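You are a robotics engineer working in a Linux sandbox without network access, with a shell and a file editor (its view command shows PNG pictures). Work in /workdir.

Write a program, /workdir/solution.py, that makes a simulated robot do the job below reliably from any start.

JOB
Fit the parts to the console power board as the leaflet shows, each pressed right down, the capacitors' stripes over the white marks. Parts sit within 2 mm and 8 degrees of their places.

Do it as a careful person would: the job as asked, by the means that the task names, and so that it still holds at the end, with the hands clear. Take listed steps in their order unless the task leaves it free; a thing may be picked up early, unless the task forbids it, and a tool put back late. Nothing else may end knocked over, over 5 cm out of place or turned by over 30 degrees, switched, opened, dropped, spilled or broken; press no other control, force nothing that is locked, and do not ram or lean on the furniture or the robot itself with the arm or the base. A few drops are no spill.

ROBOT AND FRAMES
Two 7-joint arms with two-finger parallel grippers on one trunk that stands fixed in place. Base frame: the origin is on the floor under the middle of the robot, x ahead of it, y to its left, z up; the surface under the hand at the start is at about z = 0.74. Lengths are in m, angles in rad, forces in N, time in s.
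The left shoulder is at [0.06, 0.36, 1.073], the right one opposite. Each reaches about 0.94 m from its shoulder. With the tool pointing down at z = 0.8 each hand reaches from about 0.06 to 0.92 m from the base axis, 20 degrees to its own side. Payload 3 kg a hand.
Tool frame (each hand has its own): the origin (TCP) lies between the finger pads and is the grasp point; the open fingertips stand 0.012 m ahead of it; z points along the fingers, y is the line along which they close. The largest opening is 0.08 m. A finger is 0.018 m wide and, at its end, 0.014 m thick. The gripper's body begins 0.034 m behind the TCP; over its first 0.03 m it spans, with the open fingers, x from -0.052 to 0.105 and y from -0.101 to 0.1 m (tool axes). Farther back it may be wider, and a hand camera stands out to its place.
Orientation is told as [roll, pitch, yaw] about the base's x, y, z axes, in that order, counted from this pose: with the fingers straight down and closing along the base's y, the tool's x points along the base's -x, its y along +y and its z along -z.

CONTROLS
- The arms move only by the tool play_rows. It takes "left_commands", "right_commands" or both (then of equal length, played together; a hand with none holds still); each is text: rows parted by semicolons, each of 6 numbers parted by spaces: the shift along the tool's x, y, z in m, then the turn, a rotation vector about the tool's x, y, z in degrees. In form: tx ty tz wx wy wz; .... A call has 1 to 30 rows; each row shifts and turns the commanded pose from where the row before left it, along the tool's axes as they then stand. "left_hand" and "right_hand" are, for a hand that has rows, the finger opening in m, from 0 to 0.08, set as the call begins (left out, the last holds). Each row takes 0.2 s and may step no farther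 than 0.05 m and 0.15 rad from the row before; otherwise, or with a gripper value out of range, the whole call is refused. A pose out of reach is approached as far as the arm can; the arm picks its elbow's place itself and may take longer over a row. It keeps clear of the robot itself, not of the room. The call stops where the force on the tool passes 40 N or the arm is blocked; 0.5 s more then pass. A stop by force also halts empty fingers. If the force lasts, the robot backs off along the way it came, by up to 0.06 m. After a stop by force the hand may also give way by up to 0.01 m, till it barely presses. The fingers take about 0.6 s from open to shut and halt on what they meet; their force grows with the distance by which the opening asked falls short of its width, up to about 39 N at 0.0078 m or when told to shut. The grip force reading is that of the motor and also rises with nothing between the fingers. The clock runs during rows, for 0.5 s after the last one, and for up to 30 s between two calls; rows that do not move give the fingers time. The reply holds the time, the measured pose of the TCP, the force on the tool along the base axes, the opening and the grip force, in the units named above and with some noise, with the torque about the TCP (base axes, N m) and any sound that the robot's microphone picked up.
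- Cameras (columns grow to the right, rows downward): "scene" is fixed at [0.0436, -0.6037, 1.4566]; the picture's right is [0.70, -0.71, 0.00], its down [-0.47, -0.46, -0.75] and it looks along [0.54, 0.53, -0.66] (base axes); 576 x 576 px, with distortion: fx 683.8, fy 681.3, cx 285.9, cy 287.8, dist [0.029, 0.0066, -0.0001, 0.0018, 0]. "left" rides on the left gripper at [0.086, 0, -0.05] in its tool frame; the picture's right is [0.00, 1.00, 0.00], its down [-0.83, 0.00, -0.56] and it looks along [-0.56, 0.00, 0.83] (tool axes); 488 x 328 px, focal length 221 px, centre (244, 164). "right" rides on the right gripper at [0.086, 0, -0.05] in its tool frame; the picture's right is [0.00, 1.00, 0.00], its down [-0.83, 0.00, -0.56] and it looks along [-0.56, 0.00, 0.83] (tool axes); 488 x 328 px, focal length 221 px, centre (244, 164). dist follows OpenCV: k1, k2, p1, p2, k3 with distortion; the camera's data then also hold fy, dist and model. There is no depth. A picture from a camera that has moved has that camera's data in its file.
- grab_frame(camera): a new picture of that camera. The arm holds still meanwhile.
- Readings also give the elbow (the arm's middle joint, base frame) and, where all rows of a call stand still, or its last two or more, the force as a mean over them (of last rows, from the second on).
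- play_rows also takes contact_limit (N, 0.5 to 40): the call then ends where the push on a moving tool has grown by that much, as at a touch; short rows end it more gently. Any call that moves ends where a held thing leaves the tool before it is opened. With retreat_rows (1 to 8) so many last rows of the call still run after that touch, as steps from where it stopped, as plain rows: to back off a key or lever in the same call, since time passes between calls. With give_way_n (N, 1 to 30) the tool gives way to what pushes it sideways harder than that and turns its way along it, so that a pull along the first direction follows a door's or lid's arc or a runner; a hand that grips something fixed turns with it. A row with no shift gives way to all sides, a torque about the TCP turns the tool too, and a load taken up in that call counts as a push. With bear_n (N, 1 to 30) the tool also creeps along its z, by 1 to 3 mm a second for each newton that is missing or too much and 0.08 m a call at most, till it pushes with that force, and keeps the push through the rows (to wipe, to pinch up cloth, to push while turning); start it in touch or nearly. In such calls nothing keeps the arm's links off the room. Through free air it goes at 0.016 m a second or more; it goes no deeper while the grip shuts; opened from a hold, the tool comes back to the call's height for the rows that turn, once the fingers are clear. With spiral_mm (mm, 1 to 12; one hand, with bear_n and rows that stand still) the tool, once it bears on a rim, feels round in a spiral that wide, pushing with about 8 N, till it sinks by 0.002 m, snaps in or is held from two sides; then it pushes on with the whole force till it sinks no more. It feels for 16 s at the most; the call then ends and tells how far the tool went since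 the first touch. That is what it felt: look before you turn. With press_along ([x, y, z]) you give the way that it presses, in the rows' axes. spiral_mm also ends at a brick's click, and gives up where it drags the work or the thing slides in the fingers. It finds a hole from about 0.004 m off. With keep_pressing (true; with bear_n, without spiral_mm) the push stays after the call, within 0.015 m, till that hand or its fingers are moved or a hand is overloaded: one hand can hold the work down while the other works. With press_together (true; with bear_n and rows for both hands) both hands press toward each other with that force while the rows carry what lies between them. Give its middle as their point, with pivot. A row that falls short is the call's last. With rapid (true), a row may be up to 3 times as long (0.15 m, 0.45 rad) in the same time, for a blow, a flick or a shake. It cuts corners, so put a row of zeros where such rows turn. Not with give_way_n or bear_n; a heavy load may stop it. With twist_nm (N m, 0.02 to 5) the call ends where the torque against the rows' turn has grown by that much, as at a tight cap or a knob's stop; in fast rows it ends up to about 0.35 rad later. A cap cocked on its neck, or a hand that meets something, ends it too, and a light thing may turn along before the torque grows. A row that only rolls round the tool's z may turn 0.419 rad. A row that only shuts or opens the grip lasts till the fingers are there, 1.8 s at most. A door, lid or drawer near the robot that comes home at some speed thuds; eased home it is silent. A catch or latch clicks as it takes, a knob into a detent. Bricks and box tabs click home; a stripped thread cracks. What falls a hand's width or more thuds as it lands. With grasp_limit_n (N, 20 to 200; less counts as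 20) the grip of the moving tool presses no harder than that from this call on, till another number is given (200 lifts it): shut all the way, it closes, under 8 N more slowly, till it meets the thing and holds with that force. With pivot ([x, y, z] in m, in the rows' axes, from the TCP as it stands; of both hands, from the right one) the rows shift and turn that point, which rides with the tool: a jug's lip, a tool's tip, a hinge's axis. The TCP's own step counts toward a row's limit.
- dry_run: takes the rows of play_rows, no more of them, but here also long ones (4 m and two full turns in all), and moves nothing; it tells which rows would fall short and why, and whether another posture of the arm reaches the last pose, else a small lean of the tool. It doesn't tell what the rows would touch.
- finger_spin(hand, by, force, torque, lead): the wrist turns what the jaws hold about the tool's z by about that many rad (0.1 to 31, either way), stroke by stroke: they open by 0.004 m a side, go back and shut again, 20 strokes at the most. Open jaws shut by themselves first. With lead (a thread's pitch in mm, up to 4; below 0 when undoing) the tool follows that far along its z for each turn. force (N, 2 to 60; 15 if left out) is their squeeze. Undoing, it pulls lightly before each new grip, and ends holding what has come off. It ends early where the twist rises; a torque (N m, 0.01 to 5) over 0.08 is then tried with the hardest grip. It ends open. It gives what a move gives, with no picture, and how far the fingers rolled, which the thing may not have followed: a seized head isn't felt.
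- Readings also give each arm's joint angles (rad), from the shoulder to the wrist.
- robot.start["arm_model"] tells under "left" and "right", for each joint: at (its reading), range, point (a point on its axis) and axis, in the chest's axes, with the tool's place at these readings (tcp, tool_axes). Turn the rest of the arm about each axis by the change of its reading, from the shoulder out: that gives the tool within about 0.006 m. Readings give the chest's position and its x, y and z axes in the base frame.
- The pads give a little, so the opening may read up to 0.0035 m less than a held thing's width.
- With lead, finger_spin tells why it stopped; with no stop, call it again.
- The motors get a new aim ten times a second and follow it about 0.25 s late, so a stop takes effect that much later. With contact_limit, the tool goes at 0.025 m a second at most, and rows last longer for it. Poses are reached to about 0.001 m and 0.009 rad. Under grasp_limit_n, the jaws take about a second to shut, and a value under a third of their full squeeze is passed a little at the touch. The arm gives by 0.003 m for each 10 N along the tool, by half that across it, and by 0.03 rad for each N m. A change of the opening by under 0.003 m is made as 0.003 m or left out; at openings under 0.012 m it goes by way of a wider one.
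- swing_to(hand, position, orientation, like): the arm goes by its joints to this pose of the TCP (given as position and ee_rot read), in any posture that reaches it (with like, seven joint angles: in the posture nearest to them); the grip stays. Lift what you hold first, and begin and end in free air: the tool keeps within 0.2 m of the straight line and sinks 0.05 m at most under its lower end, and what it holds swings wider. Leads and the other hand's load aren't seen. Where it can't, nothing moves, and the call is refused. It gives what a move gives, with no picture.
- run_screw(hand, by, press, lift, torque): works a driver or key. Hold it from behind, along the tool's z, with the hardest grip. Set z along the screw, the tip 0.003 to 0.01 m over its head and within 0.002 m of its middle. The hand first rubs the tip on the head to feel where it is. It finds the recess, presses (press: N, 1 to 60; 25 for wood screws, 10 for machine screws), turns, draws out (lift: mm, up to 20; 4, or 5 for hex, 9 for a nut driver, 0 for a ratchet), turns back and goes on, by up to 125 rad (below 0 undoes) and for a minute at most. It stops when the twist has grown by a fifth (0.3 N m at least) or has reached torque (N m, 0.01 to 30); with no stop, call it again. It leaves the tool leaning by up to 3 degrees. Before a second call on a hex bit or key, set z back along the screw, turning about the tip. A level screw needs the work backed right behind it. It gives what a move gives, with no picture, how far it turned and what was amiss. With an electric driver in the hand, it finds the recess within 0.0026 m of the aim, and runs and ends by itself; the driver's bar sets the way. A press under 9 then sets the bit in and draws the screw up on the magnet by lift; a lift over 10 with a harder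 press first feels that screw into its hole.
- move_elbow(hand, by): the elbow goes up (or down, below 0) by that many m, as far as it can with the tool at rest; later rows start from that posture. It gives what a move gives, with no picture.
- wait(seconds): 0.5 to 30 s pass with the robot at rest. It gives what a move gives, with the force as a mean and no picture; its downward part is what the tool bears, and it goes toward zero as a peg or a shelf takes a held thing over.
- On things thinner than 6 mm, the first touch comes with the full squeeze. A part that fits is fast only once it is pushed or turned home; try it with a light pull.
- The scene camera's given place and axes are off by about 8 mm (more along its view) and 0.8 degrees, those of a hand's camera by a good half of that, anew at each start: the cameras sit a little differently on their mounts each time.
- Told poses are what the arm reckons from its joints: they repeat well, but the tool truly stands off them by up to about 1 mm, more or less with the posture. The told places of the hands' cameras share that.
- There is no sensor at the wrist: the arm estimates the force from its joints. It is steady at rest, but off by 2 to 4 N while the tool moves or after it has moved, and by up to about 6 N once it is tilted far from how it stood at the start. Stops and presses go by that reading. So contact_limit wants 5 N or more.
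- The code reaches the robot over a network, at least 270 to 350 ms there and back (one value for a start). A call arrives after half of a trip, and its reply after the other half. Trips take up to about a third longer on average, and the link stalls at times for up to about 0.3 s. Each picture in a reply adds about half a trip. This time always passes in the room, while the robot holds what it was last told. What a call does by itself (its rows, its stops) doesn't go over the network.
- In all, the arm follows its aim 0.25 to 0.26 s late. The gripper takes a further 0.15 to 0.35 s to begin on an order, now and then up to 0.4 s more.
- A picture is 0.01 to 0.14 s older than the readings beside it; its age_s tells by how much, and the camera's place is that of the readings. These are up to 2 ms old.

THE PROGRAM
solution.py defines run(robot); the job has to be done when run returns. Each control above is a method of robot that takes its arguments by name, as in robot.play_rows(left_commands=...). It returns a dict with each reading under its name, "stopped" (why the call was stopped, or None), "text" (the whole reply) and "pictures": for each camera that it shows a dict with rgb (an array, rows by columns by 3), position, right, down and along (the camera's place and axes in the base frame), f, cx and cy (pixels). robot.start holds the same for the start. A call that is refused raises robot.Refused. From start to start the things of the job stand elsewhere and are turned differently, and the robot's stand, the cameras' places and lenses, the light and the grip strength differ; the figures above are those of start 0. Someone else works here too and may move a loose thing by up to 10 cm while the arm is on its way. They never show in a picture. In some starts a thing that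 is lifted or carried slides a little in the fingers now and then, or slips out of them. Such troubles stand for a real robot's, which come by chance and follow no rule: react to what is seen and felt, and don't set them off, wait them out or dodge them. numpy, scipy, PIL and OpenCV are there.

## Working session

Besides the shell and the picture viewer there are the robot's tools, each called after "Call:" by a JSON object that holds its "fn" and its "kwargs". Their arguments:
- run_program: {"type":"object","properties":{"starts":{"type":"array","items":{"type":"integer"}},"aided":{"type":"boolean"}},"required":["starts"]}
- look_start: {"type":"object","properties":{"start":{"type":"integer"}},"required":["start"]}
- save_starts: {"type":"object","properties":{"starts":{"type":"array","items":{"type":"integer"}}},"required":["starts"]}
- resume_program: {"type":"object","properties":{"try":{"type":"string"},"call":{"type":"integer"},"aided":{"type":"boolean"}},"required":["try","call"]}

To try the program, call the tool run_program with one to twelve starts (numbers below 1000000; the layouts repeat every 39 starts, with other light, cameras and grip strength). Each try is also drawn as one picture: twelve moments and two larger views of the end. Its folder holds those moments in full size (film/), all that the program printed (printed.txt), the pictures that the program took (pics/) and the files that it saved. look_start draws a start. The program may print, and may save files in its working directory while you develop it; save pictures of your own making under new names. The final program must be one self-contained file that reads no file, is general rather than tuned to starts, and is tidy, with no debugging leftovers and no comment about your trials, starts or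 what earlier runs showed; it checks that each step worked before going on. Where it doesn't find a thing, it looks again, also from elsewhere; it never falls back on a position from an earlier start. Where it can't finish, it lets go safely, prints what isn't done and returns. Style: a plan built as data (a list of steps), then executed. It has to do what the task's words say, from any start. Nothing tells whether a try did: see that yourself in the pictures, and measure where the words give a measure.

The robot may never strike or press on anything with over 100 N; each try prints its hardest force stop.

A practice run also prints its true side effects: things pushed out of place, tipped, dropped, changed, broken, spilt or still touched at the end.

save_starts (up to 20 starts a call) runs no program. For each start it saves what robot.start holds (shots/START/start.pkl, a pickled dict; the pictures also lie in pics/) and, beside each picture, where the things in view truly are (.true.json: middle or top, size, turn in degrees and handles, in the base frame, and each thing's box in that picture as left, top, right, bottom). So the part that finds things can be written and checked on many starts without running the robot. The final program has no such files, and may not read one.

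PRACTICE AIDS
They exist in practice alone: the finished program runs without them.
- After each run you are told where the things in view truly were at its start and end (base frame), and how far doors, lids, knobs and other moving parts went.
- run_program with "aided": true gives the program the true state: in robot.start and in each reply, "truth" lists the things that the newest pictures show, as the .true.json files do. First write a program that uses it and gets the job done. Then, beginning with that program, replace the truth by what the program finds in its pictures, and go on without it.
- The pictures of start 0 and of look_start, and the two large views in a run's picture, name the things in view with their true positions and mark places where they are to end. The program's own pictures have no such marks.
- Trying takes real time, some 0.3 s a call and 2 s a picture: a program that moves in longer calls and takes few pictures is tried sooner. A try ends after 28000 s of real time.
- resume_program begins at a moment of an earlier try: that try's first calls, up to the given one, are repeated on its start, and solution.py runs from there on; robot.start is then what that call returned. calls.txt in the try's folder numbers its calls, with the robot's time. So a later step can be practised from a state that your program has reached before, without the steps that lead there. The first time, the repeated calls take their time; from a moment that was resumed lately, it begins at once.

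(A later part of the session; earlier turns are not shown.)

```bash
cd /workdir && cat src/85_fitter.py
```

```text
# ------------------------------------------------------------------------- handling the parts

TOUCH = 7.0                 # N, the least push that the arms tell from their own noise
PRESS = 25.0                # N, to push a part home
GIVE = 0.15 * MM            # by which an arm yields to each newton across its tool
PULL = 4.5 * MM             # of lift, which pulls with about 13 N on a part that does not follow
HOVER = 36 * MM             # of a part's underside over the board, before it goes down
SHADE = 0.45                # how much darker than usual a part may show under a hand
MOST_MOVES = 30             # for one footprint
MOST_SURVEYS = 4            # of the whole table, for one footprint
MOST_MISSES = 4             # with one hold on a part
PALM_SHAPE = Shape(box(21, 101, (-140, -34), "other"))


def in_hand(arm, view):
    """A view in the frame of the tool that holds a part, with that hand hiding what it covers."""
    view = replace(view, camera=inverse(arm.tool) @ view.camera, dim=SHADE)
    fingers, window = finger_shape(arm.opening), (0, 0, *view.hidden.shape[::-1])
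    labels = draw(fingers, inverse(view.camera), view.lens, window)[0]
    jaws = np.array([0] + [material == "black" for material in fingers.materials], np.uint8)[labels]
    view.ground = GROUNDS.index("jaw") * cv2.dilate(jaws, np.ones((3, 3), np.uint8))
    if view.hand != arm.hand:
        palm = draw(PALM_SHAPE, inverse(view.camera), view.lens, window)[1]
        view.hidden = np.max([view.hidden, palm, finger_nearness(view, np.eye(4), arm.opening)], 0)
    return view


def grip_freedom(load):
    """How a part may sit between two flat pads: options for fitting it in the tool frame."""
    spin = 15 if KINDS[load.name].round else 0.5
    return {"axes": frame(load.pose[:3, 2], np.cross(Y, load.pose[:3, 2])), "spread": (4, 2, 4, 0.5, 3, spin)}


def refitted_in_hand(load, views, tilts):
    """A held part as the views show it, which may have swung between the pads by about one of these angles."""
    def swung(angle):
        return replace(load, pose=pose(rotation=turn(Y, angle)) @ load.pose)

    options = [fitted_part(swung(angle), views, **grip_freedom(swung(angle))) for angle in tilts]
    return max(options, key=lambda part: part.gain - 0.5 * angle_between(part.pose, load.pose))


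def held_grasp(arm):
    return Grasp(inverse(arm.load.pose), round(arm.span + 0.8 * MM, 4), 1.0)


class Fitter(Worker):
    """Takes the parts from the table, turns them over between the hands and presses them into the board."""

    def __init__(self, robot):
        super().__init__(robot)
        self.detours = 0            # how often a part was laid down again on the way to the present footprint
        self.surveys = 0            # how often the table was searched for its part

    def fit(self, place):
        """Work towards one footprint, move by move, until its part is home."""
        self.detours = self.setbacks = self.surveys = 0
        self.bench.fumbles = []
        for arm in self.arms:
            arm.mishaps = []
        for _ in range(MOST_MOVES):
            try:
                self.advance(Planner(self.bench, self.arms, place, SET_DOWN_COST * (1 + self.detours)))
            except Trouble as trouble:
                trace("TROUBLE", trouble)  # DBG
                self.setbacks += 1
                self.errand[0].mishaps.append(self.errand[1])
                for arm in self.arms:
                    arm.misses += 1
                self.recover()
            if place in self.bench.fitted:
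                return
            if self.surveys >= MOST_SURVEYS and not self.bench.candidates(PLACES[place][0]) and not any(arm.load for arm in self.arms):
                raise Trouble(f"the {PLACES[place][0]} for {place} is nowhere to be seen")
        raise Trouble(f"the {PLACES[place][0]} did not go into {place}")

    def advance(self, planner):
        """Make the move that the state of the hands calls for."""
        arm = next((arm for arm in self.arms if arm.load), None)
        if arm is None:
            parts, litter = self.bench.candidates(planner.name), self.bench.near(self.bench.seat(planner.place)[:3, 3])
            if self.rig.missing:
                return self.search_round()
            if litter and self.setbacks % 4 < 3:
                return self.clear_away(litter[0], planner)
            return self.fetch(planner, parts) if parts else self.search_table(planner.name)
        if arm.load.name == planner.name and arm.misses < MOST_MISSES:
            if seatings(self.bench, arm, planner.place, [held_grasp(arm)], 0.3 * MM):
                return self.insert(arm, planner.place)
            taker = self.rig.other(arm)
            cost, giving, taking = best_pair([held_grasp(arm)], planner.finals[taker.hand], 1.8 * MM)
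            meeting = meeting_pose(self.bench, arm, giving, taker, taking) if cost < planner.detour + 1.5 else None
            if meeting is not None:
                return self.hand_over(arm, meeting, taking, planner.finals[taker.hand])
        return self.set_down(arm, planner)

    def nearest_arm(self, point):
        return self.rig.arms["left" if point[1] > 0 else "right"]

    def search_round(self):
        """Look for a part round the point at which it went missing."""
        bench, (name, point), self.rig.missing = self.bench, self.rig.missing, None
        point, known = np.r_[point[:2], bench.tray[2, 3]], len(bench.candidates(name))
        trace("search round", name, point * 1e3)  # DBG
        views = self.look_around(self.nearest_arm(point), point, 0, (0.22, 0.28), 3)
        keep("search", views, bench=bench, name=name, point=point)  # DBG
        centre = apply(inverse(bench.tray), point)[:2]
        bench.discover(views, centre, (0.16, 0.16))
        if len(bench.candidates(name)) <= known:
            bench.comb(name, views, centre, (0.085, 0.085))

    def search_table(self, name):
        """Map the whole table anew, each time from other sides, and comb it for a part that does not show."""
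        bench, self.surveys = self.bench, self.surveys + 1
        trace("search table", name)  # DBG
        views = [view for arm in self.arms for view in self.survey(arm, (0, 40, -40)[self.surveys % 3])]
        bench.locate_leaflet(views)
        bench.locate_tray(views)
        views = [bench.backdrop(view) for view in views]
        views += self.look_around(self.nearest_arm(bench.board[:3, 3]), bench.board[:3, 3], 90 * (self.surveys % 2), (0.22, 0.28))
        keep("survey", views, bench=bench, name=name)  # DBG
        bench.loose = []
        bench.discover(views, *TABLE_REGION)
        for region in ((apply(inverse(bench.tray), bench.board[:3, 3])[:2], BOARD_HALF + 15 * MM), TABLE_REGION):
            if not bench.candidates(name):
                bench.comb(name, views, *region)

    def fetch(self, planner, parts):
        """Have a close look at the handiest of these parts, then pick it up or make room for that."""
        (_, arm, grasp), part = min(((planner.choose(part), part) for part in parts), key=lambda option: option[0][0])
        point = part.middle
        yaw = yaw_and_lean(part.pose @ grasp.pose)[0] if grasp else 0
        views = self.look_around(arm or self.nearest_arm(point), point, yaw, (0.135, 0.18, 0.24))
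        keep("review", views, before=part, bench=self.bench)  # DBG
        known = len(self.bench.candidates(planner.name))
        part = self.bench.review(views, part)
        if part is None:
            if len(self.bench.candidates(planner.name)) < known:
                self.rig.missing = planner.name, point
            raise Trouble("the part is not where it was")
        cost, arm, grasp = planner.choose(part)
        trace("fetch", planner.place, round(cost, 1), arm and arm.hand, grasp and (grasp.pose[:3, 3] * 1e3, grasp.pose[:3, 2], round(grasp.hold, 2), grasp.opening))  # DBG
        if cost > planner.detour + 3.5:
            cost, arm, grasp = min((cost, arm, grasp), planner.snatch(part), key=lambda option: option[0])
            trace("  or", round(cost, 1), grasp and (grasp.rough, yaw_and_lean(part.pose @ grasp.pose), grasp.width, grasp.opening))  # DBG
            effort, *way = planner.push(part)
            trace("  push would cost", round(effort, 1))  # DBG
            if effort < cost:
                return self.push(part, *way)
        if grasp is not None:
            return self.pick(arm, part, grasp)
        neighbours = [other for other in self.bench.near(part.middle) if other.name != part.name]
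        if neighbours and planner.detour:
            return self.clear_away(neighbours[self.setbacks % len(neighbours)], planner)
        raise Trouble(f"the {part.name} cannot be got at")

    def clear_away(self, part, planner):
        """Fetch a part that lies in the way; unless it is the one that is wanted, the next move lays it aside."""
        place = next(place for place, (kind, _) in PLACES.items() if kind == part.name)
        trace("clear away", part.name, part.middle * 1e3)  # DBG
        self.fetch(planner if part.name == planner.name else Planner(self.bench, self.arms, place, 0.0), [part])

    def pick(self, arm, part, grasp):
        rig, bench = self.rig, self.bench
        self.go(arm, part.pose @ grasp.pose @ pose(-APPROACH * Z), grasp.opening)
        view = replace(bench.backdrop(rig.look(arm)), dim=SHADE)
        if not part.planted and bench.best_views([view], part.middle):
            fresh = fitted_part(part, [view], spread=(3, 3, 0.3, 0.5, 0.5, 5), stages=(2, 1, 1, 0, 0))
            keep("hover", [view], before=part, after=fresh)  # DBG
            trace("  hover", (fresh.middle - part.middle) * 1e3, round(angle_between(fresh.pose, part.pose), 1), round(fresh.gain), round(fresh.share, 2))  # DBG
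            if fresh.share > 0.4 * part.share and np.linalg.norm(fresh.middle - part.middle) < 4 * MM:
                part.pose = fresh.pose
            elif not arm.bad_luck(arm.tool):
                raise Trouble("the part has moved")
        goal = part.pose @ grasp.pose
        try:
            self.close_in(arm, goal)
            slack = arm.force
            self.take_hold(arm, part, grasp)
            self.draw_out(arm, slack)
        except Trouble:
            bench.fumbles.append(goal)
            self.let_go(arm, grasp.opening)
            raise
        bench.loose.remove(part)
        arm.misses += MOST_MISSES * grasp.rough
        rig.slide(arm, shifted(arm.aim, 0.055 * Z))

    def draw_out(self, arm, slack):
        """Ease a part off the table; if its pins stick in a pad, work them loose by twisting under a light pull."""
        start = shifted(arm.aim, GIVE * np.clip((arm.force - slack) * (1, 1, 0), -20, 20))
        upright = (start @ arm.load.pose)[2, 2] > 0.9
        for _ in range(12):
            goal = shifted(start, (arm.tool[2, 3] + PULL - start[2, 3]) * Z)
            self.rig.play(arm, [between(arm.aim, goal, 0.5), goal, goal])
            trace("  draw out", arm.force - slack, round((goal[2, 3] - arm.tool[2, 3]) * 1e3, 1), round((goal[2, 3] - start[2, 3]) * 1e3, 1))  # DBG
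            if goal[2, 3] - arm.tool[2, 3] < 0.55 * PULL or arm.force[2] - slack[2] > -6:
                return
            if not upright:
                break
            axis = apply(goal, arm.load.middle)
            angles = ((8, 16, 16, 8, 0, -8, -16, -16, -8, 0) * 3)
            self.rig.play(arm, [pose(axis - turn(Z, angle) @ axis, turn(Z, angle)) @ goal for angle in angles])
            arm.misses = 1
        raise Trouble("the part is stuck")

    def close_in(self, arm, goal):
        """Bring open fingers round a part, feeling for anything in their way."""
        self.rig.slide(arm, goal @ pose(-24 * MM * Z))
        self.rig.settle(arm, goal @ pose(-24 * MM * Z))
        reply = self.rig.play(arm, straight(arm.aim, goal, 0.005), contact_limit=TOUCH)
        trace("  close in", to_vector(inverse(goal) @ arm.tool)[:3] * 1e3)  # DBG
        if not reply["stopped"]:
            self.rig.settle(arm, goal)
        if distance(arm.tool, goal) > 2.5 * MM:
            raise Trouble("the fingers met something on their way")

    def take_hold(self, arm, part, grasp):
        """Shut the fingers and make sure that the part is between them."""
        self.rig.grip(arm, 0.0)
        trace("  grip", round(arm.opening * 1e3, 1), "of", grasp.width * 1e3)  # DBG
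        if not (0.45 if grasp.rough else 0.6) * grasp.width - 1 * MM < arm.opening < grasp.width + 3 * MM:
            raise Trouble("the fingers did not meet the part")
        x, _, z = (inverse(arm.tool) @ part.pose @ grasp.pose)[:3, 3]
        arm.load = replace(part, pose=pose((x, 0, z)) @ inverse(grasp.pose), planted=False)
        arm.span, arm.misses = arm.opening, int(arm.opening > grasp.width + 2 * MM)

    def let_go(self, arm, opening):
        """Open the fingers this far and draw them back."""
        arm.load = None
        self.rig.grip(arm, opening)
        self.rig.slide(arm, arm.aim @ pose(-APPROACH * Z))

    def measure(self, arm, before, views):
        """Bring what was known of a held part up to date from views in its holder's frame."""
        part = refitted_in_hand(before, views, (0, 20, -20))
        if not part.credible:
            guesses = [replace(before, pose=shifted(before.pose, 7 * MM * way)) for way in (X, -X, Z, -Z)]
            part = max([part] + [refitted_in_hand(guess, views, (0, 30, -30)) for guess in guesses], key=lambda part: part.gain)
        arm.load = best_way_round(part, views, **grip_freedom(part))
        part = arm.load  # DBG
        trace("  measure", to_vector(part.pose @ inverse(before.pose))[3:] * 57.3, (part.middle - before.middle) * 1e3, round(part.gain), round(part.share, 2))  # DBG
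        keep("measure", views, before=before, after=part, tool=arm.tool, opening=arm.opening, hand=arm.hand)  # DBG

    def hand_over(self, giver, meeting, taking, choices):
        """Pass a part to the other hand, which takes it from its top."""
        rig, taker = self.rig, self.rig.other(giver)
        trace("meet", apply(inverse(self.bench.tray), (meeting @ taking.pose)[:3, 3]) * 1e3)  # DBG
        self.go(giver, meeting @ inverse(giver.load.pose))
        ready = meeting @ taking.pose @ pose(-APPROACH * Z)
        asides = [ready @ pose((0, side * 0.045, -0.01)) for side in (1, -1)]
        room = gaps(HAND_BODY + finger_solids(OPEN), asides, giver.solids().at(giver.tool) + self.bench.obstacles(), 0.06)
        sights = [[pose(point) for point in np.linspace(apply(T, CAMERA_PLACE), meeting[:3, 3], 12)] for T in asides]
        sights = [gaps(solid(1, 1, 1), line, HAND_BODY.at(giver.tool), 0.012).min() for line in sights]
        views = []
        for stop in (asides[np.argmax(np.minimum(room, 0.02) + 0.5 * np.array(sights) + 0.1 * room)], ready):
            self.travel(taker, stop, taking.opening)
            views.append(in_hand(giver, rig.look(taker, False)))
        self.measure(giver, giver.load, views)
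        part_pose = giver.tool @ giver.load.pose
        choices = [grasp for grasp in choices if angle_between(part_pose @ grasp.pose, taker.aim) < 50]
        _, _, taking = best_pair([held_grasp(giver)], within_reach(taker, choices, part_pose), 1.2 * MM)
        if taking is None:
            raise Trouble("the part sits otherwise in the fingers than was planned")
        goal = part_pose @ taking.pose
        trace("hand over", taking.pose[:3, 3] * 1e3, taking.pose[:3, 1], round(taking.hold, 2))  # DBG
        self.travel(taker, goal @ pose(-APPROACH * Z), taking.opening)
        try:
            self.close_in(taker, goal)
            self.take_hold(taker, replace(giver.load, pose=part_pose), taking)
        except Trouble:
            self.let_go(taker, taking.opening)
            raise
        self.let_go(giver, max(giver.span + 8 * MM, NARROWEST))

    def inspect(self, arm):
        """Show a held part to the other hand's camera from two sides, and from more while it is in doubt."""
        viewer, side, before = self.rig.other(arm), arm.side, arm.load
        height = KINDS[before.name].size[2] * MM
        rotation, sight = turn(X, 52 * side) @ pointing(-75 * side), turn(X, 40 * side) @ -Z
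        turns = [turn(X, -50 * side) @ pointing(yaw * side) for yaw in (-40, 40, 140, 95, -90)]
        for spot, _ in handling_spots(self.bench, before.name):
            point = spot + 0.12 * Z
            post = pose(point - (0.105 + 0.7 * height) * sight - rotation @ CAMERA_PLACE, rotation)
            stances = [pose(point - R @ apply(before.pose, 0.3 * height * Z), R) for R in turns]
            stances = [T for T in stances if arm.strain_at(T) < 0.8 and gaps(arm.solids(), T, self.bench.obstacles())[0] > 8 * MM]
            if len(stances) > 2 and viewer.strain_at(post) < 0.8 and gaps(viewer.solids(), post, self.bench.obstacles())[0] > 8 * MM:
                break
        else:
            raise Trouble("there is no room to look at the part")
        trace("inspect", apply(inverse(self.bench.tray), point) * 1e3, len(stances))  # DBG
        self.go(arm, stances[0])
        self.travel(viewer, post, OPEN)
        views = [in_hand(arm, self.rig.look(viewer, False))]
        for stance in stances[1:]:
            if (path := self.route(arm, stance)) is not None:
                self.rig.move(arm, path)
                views.append(in_hand(arm, self.rig.look(viewer, False)))
                self.measure(arm, before, views)
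                if min(arm.load.end_lead, arm.load.spin_lead) >= SURE and arm.load.credible:
                    return

    def has_slid(self, arm, view):
        """Whether the holder's own picture shows the part elsewhere in the fingers than it is thought to be."""
        own, load = in_hand(arm, view), arm.load
        part = refitted_in_hand(load, [own], (0,))
        before, after = (own.project(apply(T, KINDS[load.name].shape.corners))[0] for T in (load.pose, part.pose))
        shift = np.linalg.norm(np.mean(after - before, 0))
        keep("slide", [own], before=load, after=part, tool=arm.tool)  # DBG
        trace("  slide", round(shift, 1), (part.middle - load.middle) * 1e3, to_vector(part.pose @ inverse(load.pose))[3:] * 57.3, round(part.share, 2))  # DBG
        return shift > 5.5 or angle_between(part.pose, load.pose) > 7 or not part.credible

    def insert(self, arm, place):
        """Set the held part on its footprint and press it home."""
        rig, bench = self.rig, self.bench
        checked = arm.misses > 0 or arm.load.spin_lead < SURE
        if checked:
            self.inspect(arm)
        ways = seatings(bench, arm, place, [held_grasp(arm)], 0.3 * MM)
        if not ways:
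            raise Trouble("the part sits otherwise in the fingers than was planned")
        grasp, seat = ways[0]
        seat, hover = inverse(bench.board) @ seat, shifted(seat @ grasp.pose, HOVER * Z)
        self.go(arm, hover)
        view = rig.look(arm, False)
        if self.has_slid(arm, view) and not checked:
            raise Trouble("the part has slid in the fingers")
        if not self.track_board(arm, view):
            self.find_board_again(arm)
            self.go(arm, shifted(bench.board @ seat @ grasp.pose, HOVER * Z))
        if not self.press_home(arm, bench.board @ seat @ grasp.pose):
            rig.slide(arm, shifted(arm.aim, HOVER * Z))
            raise Trouble("the pins did not find their holes")
        bench.fitted.append(place)
        self.let_go(arm, grasp.opening)
        view = rig.look(arm)
        self.track_board(arm, view)
        keep("seated", [view], before=Part(PLACES[place][0], bench.board @ seat), bench=bench)  # DBG
        trace("FITTED", place)  # DBG

    def press_home(self, arm, goal):
        """Lower the held part until the tool is at its goal, feeling for the holes; tell whether it went in."""
        rig = self.rig
        rig.slide(arm, shifted(goal, 26 * MM * Z))
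        rig.settle(arm, shifted(goal, 26 * MM * Z))
        if not rig.play(arm, straight(arm.aim, shifted(goal, 9 * MM * Z), 0.005), contact_limit=TOUCH)["stopped"]:
            rig.settle(arm, shifted(goal, 8.5 * MM * Z))
        trace("  above", (arm.tool[:3, 3] - goal[:3, 3]) * 1e3)  # DBG
        if arm.tool[2, 3] - goal[2, 3] > 14 * MM:
            return False
        reply = rig.play(arm, [arm.aim] * 3, bear_n=PRESS, spiral_mm=4, press_along=list(-arm.aim[2, :3]))
        trace("  pressed", (arm.tool[:3, 3] - goal[:3, 3]) * 1e3, arm.force)  # DBG
        *aside, above = arm.tool[:3, 3] - goal[:3, 3]
        if "snap" not in reply["text"] and above < 5 * MM and np.hypot(*aside) < 3.5 * MM:
            reply = rig.play(arm, [arm.aim] * 15, bear_n=PRESS + 5, press_along=list(-arm.aim[2, :3]))
            trace("  pressed again", (arm.tool[:3, 3] - goal[:3, 3]) * 1e3, arm.force)  # DBG
        deep = arm.tool[2, 3] - goal[2, 3] < 1 * MM and distance(arm.tool, goal) < 4 * MM
        return "snap" in reply["text"] or (deep and not self.has_slid(arm, rig.look(arm, False)))

    def track_board(self, arm, view):
        """Follow the board in a view that the held part may partly block; False if it is not where it was."""
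        view = self.bench.backdrop(view)
        if arm.load:
            local = inverse(view.camera) @ arm.tool @ arm.load.pose
            held = draw(KINDS[arm.load.name].shape, local, view.lens, (0, 0, *view.hidden.shape[::-1]))[1]
            view.hidden = np.maximum(view.hidden, held)
        keep("footprint", [view], bench=self.bench)  # DBG
        return self.bench.track_board(view)

    def find_board_again(self, arm):
        """Look at the board from higher up, and follow it if it has been moved."""
        bench, before = self.bench, self.bench.board
        views = [self.look_from(arm, viewpoint(before[:3, 3], 0.22, pointing(yaw, 10))) for yaw in (30, -30)]
        views = [view for view in views if view]
        if views:
            bench.locate_board(views)
            trace("board again", to_vector(inverse(before) @ bench.board) * 1e3)  # DBG
            keep("board", views, bench=bench, old=before)  # DBG
            if distance(before, bench.board) < 3 * MM and angle_between(before, bench.board) < 1.5:
                bench.board = before

    def set_down(self, arm, planner):
        """Lay the held part on a free patch of the mat, turned so that it is easy to take again."""
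        bench, load = self.bench, arm.load
        body, obstacles, middle = part_solids(load.name), bench.obstacles(), KINDS[load.name].middle
        spots = [(u, v) for v in (-0.1, -0.075, -0.03, 0.02) for u in np.arange(-0.29, 0.3, 0.029)]
        spots = [apply(bench.tray, (*spot, 0)) for spot in sorted(spots, key=lambda spot: -spot[1] + 0.3 * abs(spot[0]))]
        spots = [spot for spot in spots if gaps(solid(34, 34, (1, 60), round=True), pose(spot), obstacles)[0] > 0]
        options = []
        for spot, pitch, yaw in itertools.product(spots[:10:2], resting_pitches(load), (0, 90, -90, 45, -45, 180)):
            lying = pose(rotation=pointing(yaw, pitch)) @ load.pose
            for limit in (50, 40, 30, 20):
                held = pose(rotation=pointing(yaw, np.clip(pitch, -limit, limit)))
                goal, rest = (shifted(T, spot - (*apply(posed, middle)[:2], body.at(posed).extent(Z)[0]))
                              for T, posed in ((held, held @ load.pose), (lying, lying)))
                hand = HAND_BODY + finger_solids(min(arm.span + 16 * MM, OPEN), arm.span)
                if gaps(hand, shifted(goal, 2 * MM * Z), obstacles)[0] > 0 and gaps(HAND_BODY, goal, obstacles)[0] > 5 * MM:
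                    cost = 0.05 * max(0.0, abs(pitch) - limit) + arm.strain_at(goal) + 2 * arm.bad_luck(goal)
                    options += [(cost, goal, Part(load.name, rest, share=1.0))] if np.isfinite(cost) else []
                    break
        if not options:
            raise Trouble("there is no free place to lay the part")
        options = sorted(options, key=lambda option: option[0])[:8]
        if planner and load.name == planner.name:
            options.sort(key=lambda option: option[0] + planner.choose(option[2])[0])
        cost, goal, part = options[0]
        trace("set down", round(cost, 1), apply(inverse(bench.tray), part.middle) * 1e3, yaw_and_lean(goal))  # DBG
        self.go(arm, shifted(goal, 0.04 * Z))
        self.rig.slide(arm, shifted(goal, 0.012 * Z))
        self.rig.play(arm, straight(arm.aim, goal, 0.004) + [goal], contact_limit=TOUCH)
        bench.loose.append(part)
        self.detours += 1
        self.let_go(arm, min(arm.span + 16 * MM, OPEN))

    def push(self, part, arm, shove, shift):
        """Shove a part that the fingers cannot get round to a freer place."""
        trace("push", arm.hand, shift * 1e3, yaw_and_lean(shove.start), shove.opening, shove.drags)  # DBG
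        rig, start = self.rig, shove.start
        self.go(arm, start @ pose(-APPROACH * Z), shove.opening)
        try:
            self.close_in(arm, start)
            if shove.drags:
                rig.play(arm, straight(arm.aim, shifted(start, -8 * MM * Z), 0.002), contact_limit=TOUCH)
                trace("  on top", (arm.tool[:3, 3] - start[:3, 3]) * 1e3, arm.force)  # DBG
                rig.play(arm, [shifted(arm.tool, -1.5 * MM * Z)])
                trace("  bearing", (arm.tool[:3, 3] - start[:3, 3]) * 1e3, arm.force)  # DBG
            goal = shifted(arm.aim, shift * (1 + (not shove.drags) * 4 * MM / np.linalg.norm(shift)))
            rig.play(arm, straight(arm.aim, goal, 0.0012 if shove.drags else 0.003), contact_limit=TOUCH + 3)
            trace("  shoved", (arm.tool[:3, 3] - goal[:3, 3]) * 1e3, arm.force)  # DBG
            part.pose = shifted(part.pose, shift + (arm.tool[:3, 3] - goal[:3, 3]) * (1, 1, 0))
            rig.slide(arm, shifted(arm.aim, 8 * MM * Z) if shove.drags else between(arm.aim, start, 0.1))
        finally:
            rig.slide(arm, arm.aim @ pose(-APPROACH * Z))

    def stand_clear(self):
        """Lay down whatever a hand still holds, and take both hands away."""
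        for arm in self.arms:
            for _ in range(3):
                with suppress(Trouble):
                    if arm.load:
                        self.set_down(arm, None)
                self.recover()
        for arm in sorted(self.arms, key=lambda arm: -arm.tool[2, 3]):
            self.park(arm)
```

```bash
cd /workdir && cat src/80_work.py && sed -n 1,60p runs/023_start33/trace.txt | cut -c1-170
```

```text
# ----------------------------------------------------------------------- travelling and looking

# Views of the board for calibrating a camera: pitch and yaw of the tool, and distance.
CALIBRATION_VIEWS = ((0, 0, 0.21), (12, 70, 0.17), (5, 0, 0.14), (12, -70, 0.17), (25, 0, 0.19))
# Views that cover the table: camera place beside the tray's middle, pitch of the tool.
SURVEY_VIEWS = {
    "left": ((0.0, 0.0, 12), (-0.17, 0.0, 12), (-0.34, 0.02, 12), (-0.34, -0.13, 25), (-0.17, -0.13, 25)),
    "right": ((0.0, -0.13, 25), (0.17, -0.13, 25), (0.34, -0.13, 25), (0.34, 0.02, 12), (0.17, 0.0, 12)),
}
TABLE_REGION = ((0.0, 0.04), (0.456, 0.22))
FINGER_BIAS = np.array([0.9, 0.0, -0.1]) * MM


class Worker:
    """Moves the hands about the bench without touching anything, and keeps track of what is on it."""

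    def __init__(self, robot):
        self.rig = Rig(robot)
        self.arms = list(self.rig.arms.values())
        self.bench = None
        self.errand = None          # the arm that travelled last, and its goal
        self.setbacks = 0           # moves that went wrong on the way to the present footprint

    def route(self, arm, goal, opening=None):
        """A path to a pose that keeps clear of everything, or None."""
        start, body, other = arm.aim, arm.solids(), self.rig.other(arm)
        if opening is not None:
            body += finger_solids(max(opening, arm.opening), min(opening, arm.opening))
        groups = [other.solids().at(other.tool)] + ([self.bench.obstacles()] if self.bench else [])
        rooms = [np.clip(gaps(body, [start, goal], group).min() - 1 * MM, -5 * MM, 20 * MM) for group in groups]
        detours = [()]
        if self.bench:
            table, front = self.bench.tray[2, 3], self.bench.tray[0, 3] - 0.03
            for height in (table + 0.10, table + 0.17):
                up, down = (shifted(T, max(0.0, height - T[2, 3]) * Z) for T in (start, goal))
                back, forth = (shifted(T, min(0.0, front - T[0, 3]) * X) for T in (up, down))
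                detours += [(down,), (up,), (up, down), (up, forth, down), (up, back, down), (up, back, forth, down)]
            out, lead = (T @ pose(-0.07 * Z) for T in (start, goal))
            hub = pose((max(0.5, front), 0.2 * arm.side, table + 0.22), pointing())
            detours += [(out,), (lead,), (out, lead), (hub,), (hub, lead), (out, hub), (out, hub, lead), (up, hub, down)]
        tried = set()
        for share, corners in itertools.product((1.0, 0.4), detours):
            path, joints, last = [], arm.joints, start
            for corner in (*corners, goal):
                if distance(last, corner) < 1e-6 and angle_between(last, corner) < 0.01:
                    continue
                plain = [(0, yaw_change(last, corner), joints)] if share < 1 else []
                for _, yaw, joints in arm.ways_round(joints, last, corner) or plain:
                    fine = sweep(last, corner, yaw, 0.012, 6)
                    if all(gaps(body, fine, group).min() >= min(room, share * room) for group, room in zip(groups, rooms)):
                        path += [*sweep(last, corner, yaw), corner]
                        last = corner
                        break
                else:
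                    break
            else:
                path = path[:-1] or [goal]
                outline = np.round(path, 3).tobytes()
                if outline not in tried and self.rig.can_follow(arm, path):
                    return path
                tried.add(outline)
        return None

    def go(self, arm, goal, opening=None):
        """Travel to a pose in free air; the other hand, if empty, first gets out of the way."""
        other = self.rig.other(arm)
        if not other.load and (other.side * (other.tool[1, 3] - goal[1, 3]) < 0.36 or other.side * other.tool[1, 3] < 0.2):
            self.park(other)
        if abs(arm.joints[2]) > (1.5 if arm.load else 1.1):
            self.park(arm)
        self.travel(arm, goal, opening)

    def park(self, arm):
        if distance(arm.tool, arm.park) > 0.02:
            self.travel(arm, arm.park, None if arm.load else OPEN)
        self.rig.unwind(arm)

    def travel(self, arm, goal, opening=None):
        self.errand = arm, goal
        path = self.route(arm, goal, opening)
        if path is None:
            raise Trouble(f"no clear way for the {arm.hand} hand")
        self.rig.move(arm, path, opening)

    def recover(self):
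        """Get both hands up into free air."""
        for arm in self.arms:
            if self.bench and gaps(arm.solids(), arm.tool, self.bench.obstacles())[0] < 10 * MM:
                with suppress(Trouble):
                    self.rig.play(arm, straight(arm.aim, shifted(arm.aim, 0.05 * Z), 0.01))

    def look_from(self, arm, goal):
        """A picture from a pose, or None if the hand cannot get there."""
        if np.isinf(arm.strain_at(goal)):
            return None
        if self.bench and gaps(arm.solids() + finger_solids(OPEN), goal, self.bench.obstacles())[0] < 12 * MM:
            return None
        load = arm.load
        try:
            self.go(arm, goal, None if load else OPEN)
        except Trouble as trouble:
            trace("  no view:", trouble)  # DBG
            if arm.load is not load:
                raise
            self.recover()
            return None
        return self.rig.look(arm)

    def look_around(self, arm, point, yaw, distances, count=2):
        """Pictures of a point from different sides, as near to either side of this yaw as there is room."""
        views, sights = [], []
        first = 1 if nearest_turn(yaw_and_lean(arm.aim)[0], yaw) > yaw else -1
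        offsets = (55, -55, 30, -30, 90, -90, 0, 130, -130, 180)
        viewers = [arm] if arm.load else [arm, self.rig.other(arm)]
        for apart, viewer, away, aside, offset in itertools.product((27, 15), viewers, distances, (0, 0.4, -0.4), offsets):
            rotation = pointing(yaw + first * offset + 17 * (self.setbacks % 4))
            goal = viewpoint(point + aside * away * rotation[:, 1], away, rotation)
            sight = apply(goal, CAMERA_PLACE) - point
            sight /= np.linalg.norm(sight)
            if len(views) == count or len(sights) == count + 3:
                break
            if all(sight @ taken < np.cos(np.radians(apart)) for taken in sights) and (view := self.look_from(viewer, goal)):
                views += self.bench.best_views([self.bench.backdrop(view)], point)
                sights.append(sight)
        return views

    def survey(self, arm, yaw=0):
        """Pictures of this arm's half of the table."""
        views = [self.look_from(arm, viewpoint(apply(self.bench.tray, (u, v, 0.25)), 0, pointing(yaw, pitch)))
                 for u, v, pitch in SURVEY_VIEWS[arm.hand]]
        return [view for view in views if view]

    def find_board(self):
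        """Search for the board, from one place after another."""
        for x, y in ((0.42, 0.0), (0.36, -0.2), (0.36, 0.2), (0.46, 0.0)):
            arm = self.rig.arms["left" if y >= 0 else "right"]
            view = self.look_from(arm, pose((x, y, 1.0), pointing()))
            if view:
                board, score = search_board(view, 0.765)
                if score > 0.35 and (sighting := sight_board(view, board)):
                    position, x_axis = sighting[2][:3, 3], sighting[2][:3, 0]
                    return pose((*position[:2], board[2, 3]), frame(Z, x_axis))
        raise Trouble("the board is nowhere to be seen")

    def get_bearings(self):
        """Find the board, calibrate the cameras on it and map the table."""
        for arm in self.arms:
            self.rig.move(arm, straight(arm.aim, shifted(arm.aim, (min(0.0, 0.45 - arm.aim[0, 3]), 0, 0.02))))
        self.bench = Bench(self.find_board())
        board = self.bench.board
        close, wide = [], []
        for arm in self.arms:
            close += [self.look_from(arm, viewpoint(apply(board, (0, -0.01, 0)), away, pointing(yaw, pitch)))
                      for pitch, yaw, away in CALIBRATION_VIEWS]
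            wide += self.survey(arm)
        self.take_stock([view for view in close if view], wide)

    def take_stock(self, close, wide):
        board = self.bench.board
        sightings = [(view, *sighting[:2]) for view in close + wide[::3] if (sighting := sight_board(view, board))]
        for arm in self.arms:
            if sum(view.hand == arm.hand for view, _, _ in sightings) < 2:
                raise Trouble(f"the {arm.hand} camera did not make out the board")
            arm.card = mat_colour([view for view in close + wide if view.hand == arm.hand])
            _state["cards"][arm.hand] = arm.card  # DBG
        for view in close + wide:
            view.colours = balanced(view.rgb, self.rig.arms[view.hand].card, True)
        fingers, told = {}, {arm.hand: arm.eye for arm in self.arms}
        for _ in range(2):
            board, eyes, offsets = calibrate(sightings, board, told, fingers)
            fingers = fingers or {hand: grasp_point([view for view in close if view.hand == hand], eyes[hand]) for hand in HANDS}
        for arm in self.arms:
            arm.eye, arm.offset = eyes[arm.hand], offsets[arm.hand]
            arm.tool = arm.aim = shifted(arm.tool, arm.offset)
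        for view in close + wide:
            view.tool = shifted(view.tool, offsets[view.hand])
            view.camera = view.tool @ eyes[view.hand]
            view.hidden = finger_nearness(view, view.tool, view.opening)
        trace("board", board[:3, 3] * 1e3, np.degrees(to_vector(board)[3:]), len(sightings), [(to_vector(inverse(told[h]) @ eyes[h]) * 1e3, offsets[h] * 1e3) for h in HANDS])  # DBG
        self.bench = Bench(pose(board[:3, 3], frame(Z, board[:3, 0])))
        self.bench.locate_tray(wide)
        self.bench.locate_leaflet(wide)
        trace("tray", to_vector(inverse(board) @ self.bench.tray) * 1e3, "leaflet", to_vector(inverse(board) @ self.bench.leaflet) * 1e3)  # DBG
        self.bench.discover([self.bench.backdrop(view) for view in close + wide], *TABLE_REGION)


def grasp_point(views, eye):
    """Where a hand's fingers show its grasp point to be, in the frame of its camera."""
    seen = []
    for view in views:
        bare = replace(view, camera=eye, hidden=np.zeros_like(view.hidden))
        T, _ = fit_shape(finger_shape(view.opening), np.eye(4), [bare], (3, 3, 3, 0.01, 0.01, 0.01), stages=(2, 2, 1, 1, 0, 0))
        seen.append(apply(inverse(eye) @ T, -FINGER_BIAS))
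    return np.median(seen, 0)
[69 78s cpu6] board [515.2   10.29 766.28] [  0.07  -0.03 -89.99] 8 [(array([ 1.66,  0.29, -6.68,  2.38,  5.2 , -0.14]), array([-0.53,  0.44, -0.24])), (array([-2.22,  3.
[69 78s cpu7] tray [  0.01 -40.02 -17.96  -1.11  -0.47   0.  ] leaflet [ 16.7  123.18 -26.13  -1.11  -0.47   9.6 ]
[69 78s cpu10]   spot [ 625.25 -279.69  756.28] 4 transformer [ 628.95 -272.03  760.96] 369 0.25 False
[69 78s cpu11]   spot [ 535.25 -281.7   756.28] 3 film capacitor [ 535.26 -281.59  753.49] 464 0.71 False
[69 78s cpu13]   spot [389.21 -61.73 756.28] 4 copper choke [388.09 -62.39 758.42] 341 0.46 False
[69 78s cpu14]   spot [ 457.26 -307.72  756.28] 4 output connector [ 455.09 -308.53  754.18] 324 0.63 False
[69 78s cpu16]   spot [577.16 246.3  756.28] 4 small capacitor [579.44 241.55 755.77] 124 0.24 False
[69 78s cpu17]   spot [ 459.24 -187.72  756.28] 4 large capacitor [ 461.46 -187.76  760.76] 248 0.29 False
[69 78s cpu18]   spot [355.18 120.26 756.28] 4 mains connector [355.74 116.8  757.24] 321 0.5 False
[69 78s cpu20]   spot [337.16 238.26 756.28] 3 transistor heat sink [326.48 235.11 754.04] 475 0.38 False
[69 78s cpu22]   spot [ 553.23 -149.7   756.28] 4 small capacitor [ 555.14 -149.76  769.76] 163 0.36 True
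[69 78s cpu22]   spot [ 553.23 -149.7   756.28] 4 small capacitor [ 555.23 -150.    769.3 ] 164 0.36 False
[69 78s cpu23]   spot [379.17 186.27 756.28] 4 small capacitor [381.25 180.65 755.97] 112 0.21 False
[69 78s cpu25]   spot [499.17 200.29 756.28] 4 large capacitor [495.24 195.72 759.63] 244 0.25 False
[69 78s cpu26]   spot [415.16 230.27 756.28] 4 disc varistor [414.96 230.29 767.29] 56 0.3 True
[69 78s cpu26]   spot [415.16 230.27 756.28] 4 disc varistor [415.78 230.5  765.39] 75 0.43 False
[69 78s cpu28]   spot [ 415.23 -161.73  756.28] 4 bridge rectifier [ 415.23 -149.7   766.76] 39 0.14 True
[69 78s cpu28]   spot [ 415.23 -161.73  756.28] 4 bridge rectifier [ 415.12 -149.62  766.75] 38 0.13 False
[75 115s cpu37]     spin 683 561 179 had 0 now 122
[75 115s cpu37]     ends 683 451 had 0 now 232
[75 115s cpu37]   review output connector [ 455.55 -308.38  754.16] [ 1.    0.   -0.01] 310 0.68 False 122
[75 115s cpu37] fetch J2 2.5 right (array([ 9., -0., -4.]), array([-1.,  0., -0.]), np.float64(0.24), np.float64(0.04))
[78 123s cpu37]   hover [-0.32  0.08  0.01] 0.1 262 0.57
[80 126s cpu37]     settle [ 0.18  0.28 -0.89 -0.4   0.03  0.24] [ 0.2   0.19  0.01  0.29 -0.26 -0.33]
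[81 127s cpu37]     settle [ 0.2   0.19  0.01  0.29 -0.26 -0.33] [-0.21  0.17 -0.2   0.06  0.26  0.18]
[82 129s cpu37]   close in [0.   0.06 0.31]
[83 131s cpu37]   grip 25.5 of 26.0
[84 132s cpu37]   draw out [ 0.4  0.3 -1.1] 0.3 4.2
[85 134s cpu38] meet [  0. -60.  85.]
[93 147s cpu38]     spin 303 274 180 had 122 now 108
[93 147s cpu38]     ends 303 184 had 232 now 198
[93 147s cpu38]   measure [-0.    0.83 -0.12] [ 0.11 -0.09  0.6 ] 151 0.46
[93 147s cpu38] hand over [ 1.  0. 16.] [-1.  0.  0.] 1.0
[97 152s cpu38]     settle [-1.36 -1.16 -0.23 -0.07  0.05  0.16] [-0.16 -0.38  0.26  0.05 -0.4  -0.28]
[98 154s cpu38]   close in [-0.29 -0.42  0.37]
[99 155s cpu38]     settle [-0.29 -0.42  0.37  0.05 -0.32 -0.2 ] [ 0.81  0.62 -0.55  0.1  -0.03  0.08]
[100 156s cpu38]     settle [ 0.81  0.62 -0.55  0.1  -0.03  0.08] [-0.19 -0.28  0.23  0.1  -0.03  0.08]
[101 158s cpu38]   grip 13.0 of 14.0
[109 172s cpu39]   slide 0.1 [ 0.3   0.05 -0.34] [-0.01  0.72 -0.06] 0.51
[109 172s cpu39]       mark J2 [0.67 0.32] 0.81 0.14
[109 172s cpu39]       mark C4 [0.52 0.22] 0.95 0.17
[109 172s cpu39]       mark C5 [0.5  0.19] 0.93 0.14
[109 172s cpu39]       mark C3 [0.34 0.02] 0.95 0.17
[109 172s cpu39]       mark C6 [0.54 0.06] 0.94 0.13
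[109 172s cpu39]       mark D1 [0.2 0.1] 0.81 0.2
[109 172s cpu39]       mark T1 [0.43 0.21] 0.89 0.15
[109 172s cpu39]       mark L1 [0.01 0.3 ] 0.94 0.22
[109 172s cpu39]       mark Q1 [0.32 0.22] 0.8 0.19
[109 172s cpu39]   board moved [0.48 0.13 0.05] 9
[111 175s cpu39]     settle [-0.25 -0.58  0.5   0.06  0.4   0.35] [-0.45  0.52  0.1   0.06 -0.17 -0.11]
[112 176s cpu39]     settle [-0.45  0.52  0.1   0.06 -0.17 -0.11] [ 0.75 -0.38  0.2   0.06 -0.11 -0.11]
[114 178s cpu39]     settle [-0.15 -0.38 -0.8   0.06 -0.17 -0.11] [ 0.15  0.02 -0.4   0.17 -0.17 -0.11]
[114 178s cpu39]   above [-0.15  0.02  8.9 ]
[115 183s cpu39]    reply: stopped in row 3 (left hand): it sank and bears again, or is held from two sides; the commanded pose is now th ['the left tool went since the f
[115 183s cpu39]   pressed [-0.35 -0.08 -0.3 ] [ 0.1 -0.6  1.4]
[118 187s cpu39]       mark C4 [-0.01 -0.39] 0.96 0.17
[118 187s cpu39]       mark C5 [-0.09 -0.29] 0.94 0.15
[118 187s cpu39]       mark C3 [-0.01 -0.27] 0.95 0.17
[118 187s cpu39]       mark C6 [-0.08 -0.24] 0.95 0.13
[118 187s cpu39]       mark D1 [ 0.03 -0.35] 0.74 0.2
```

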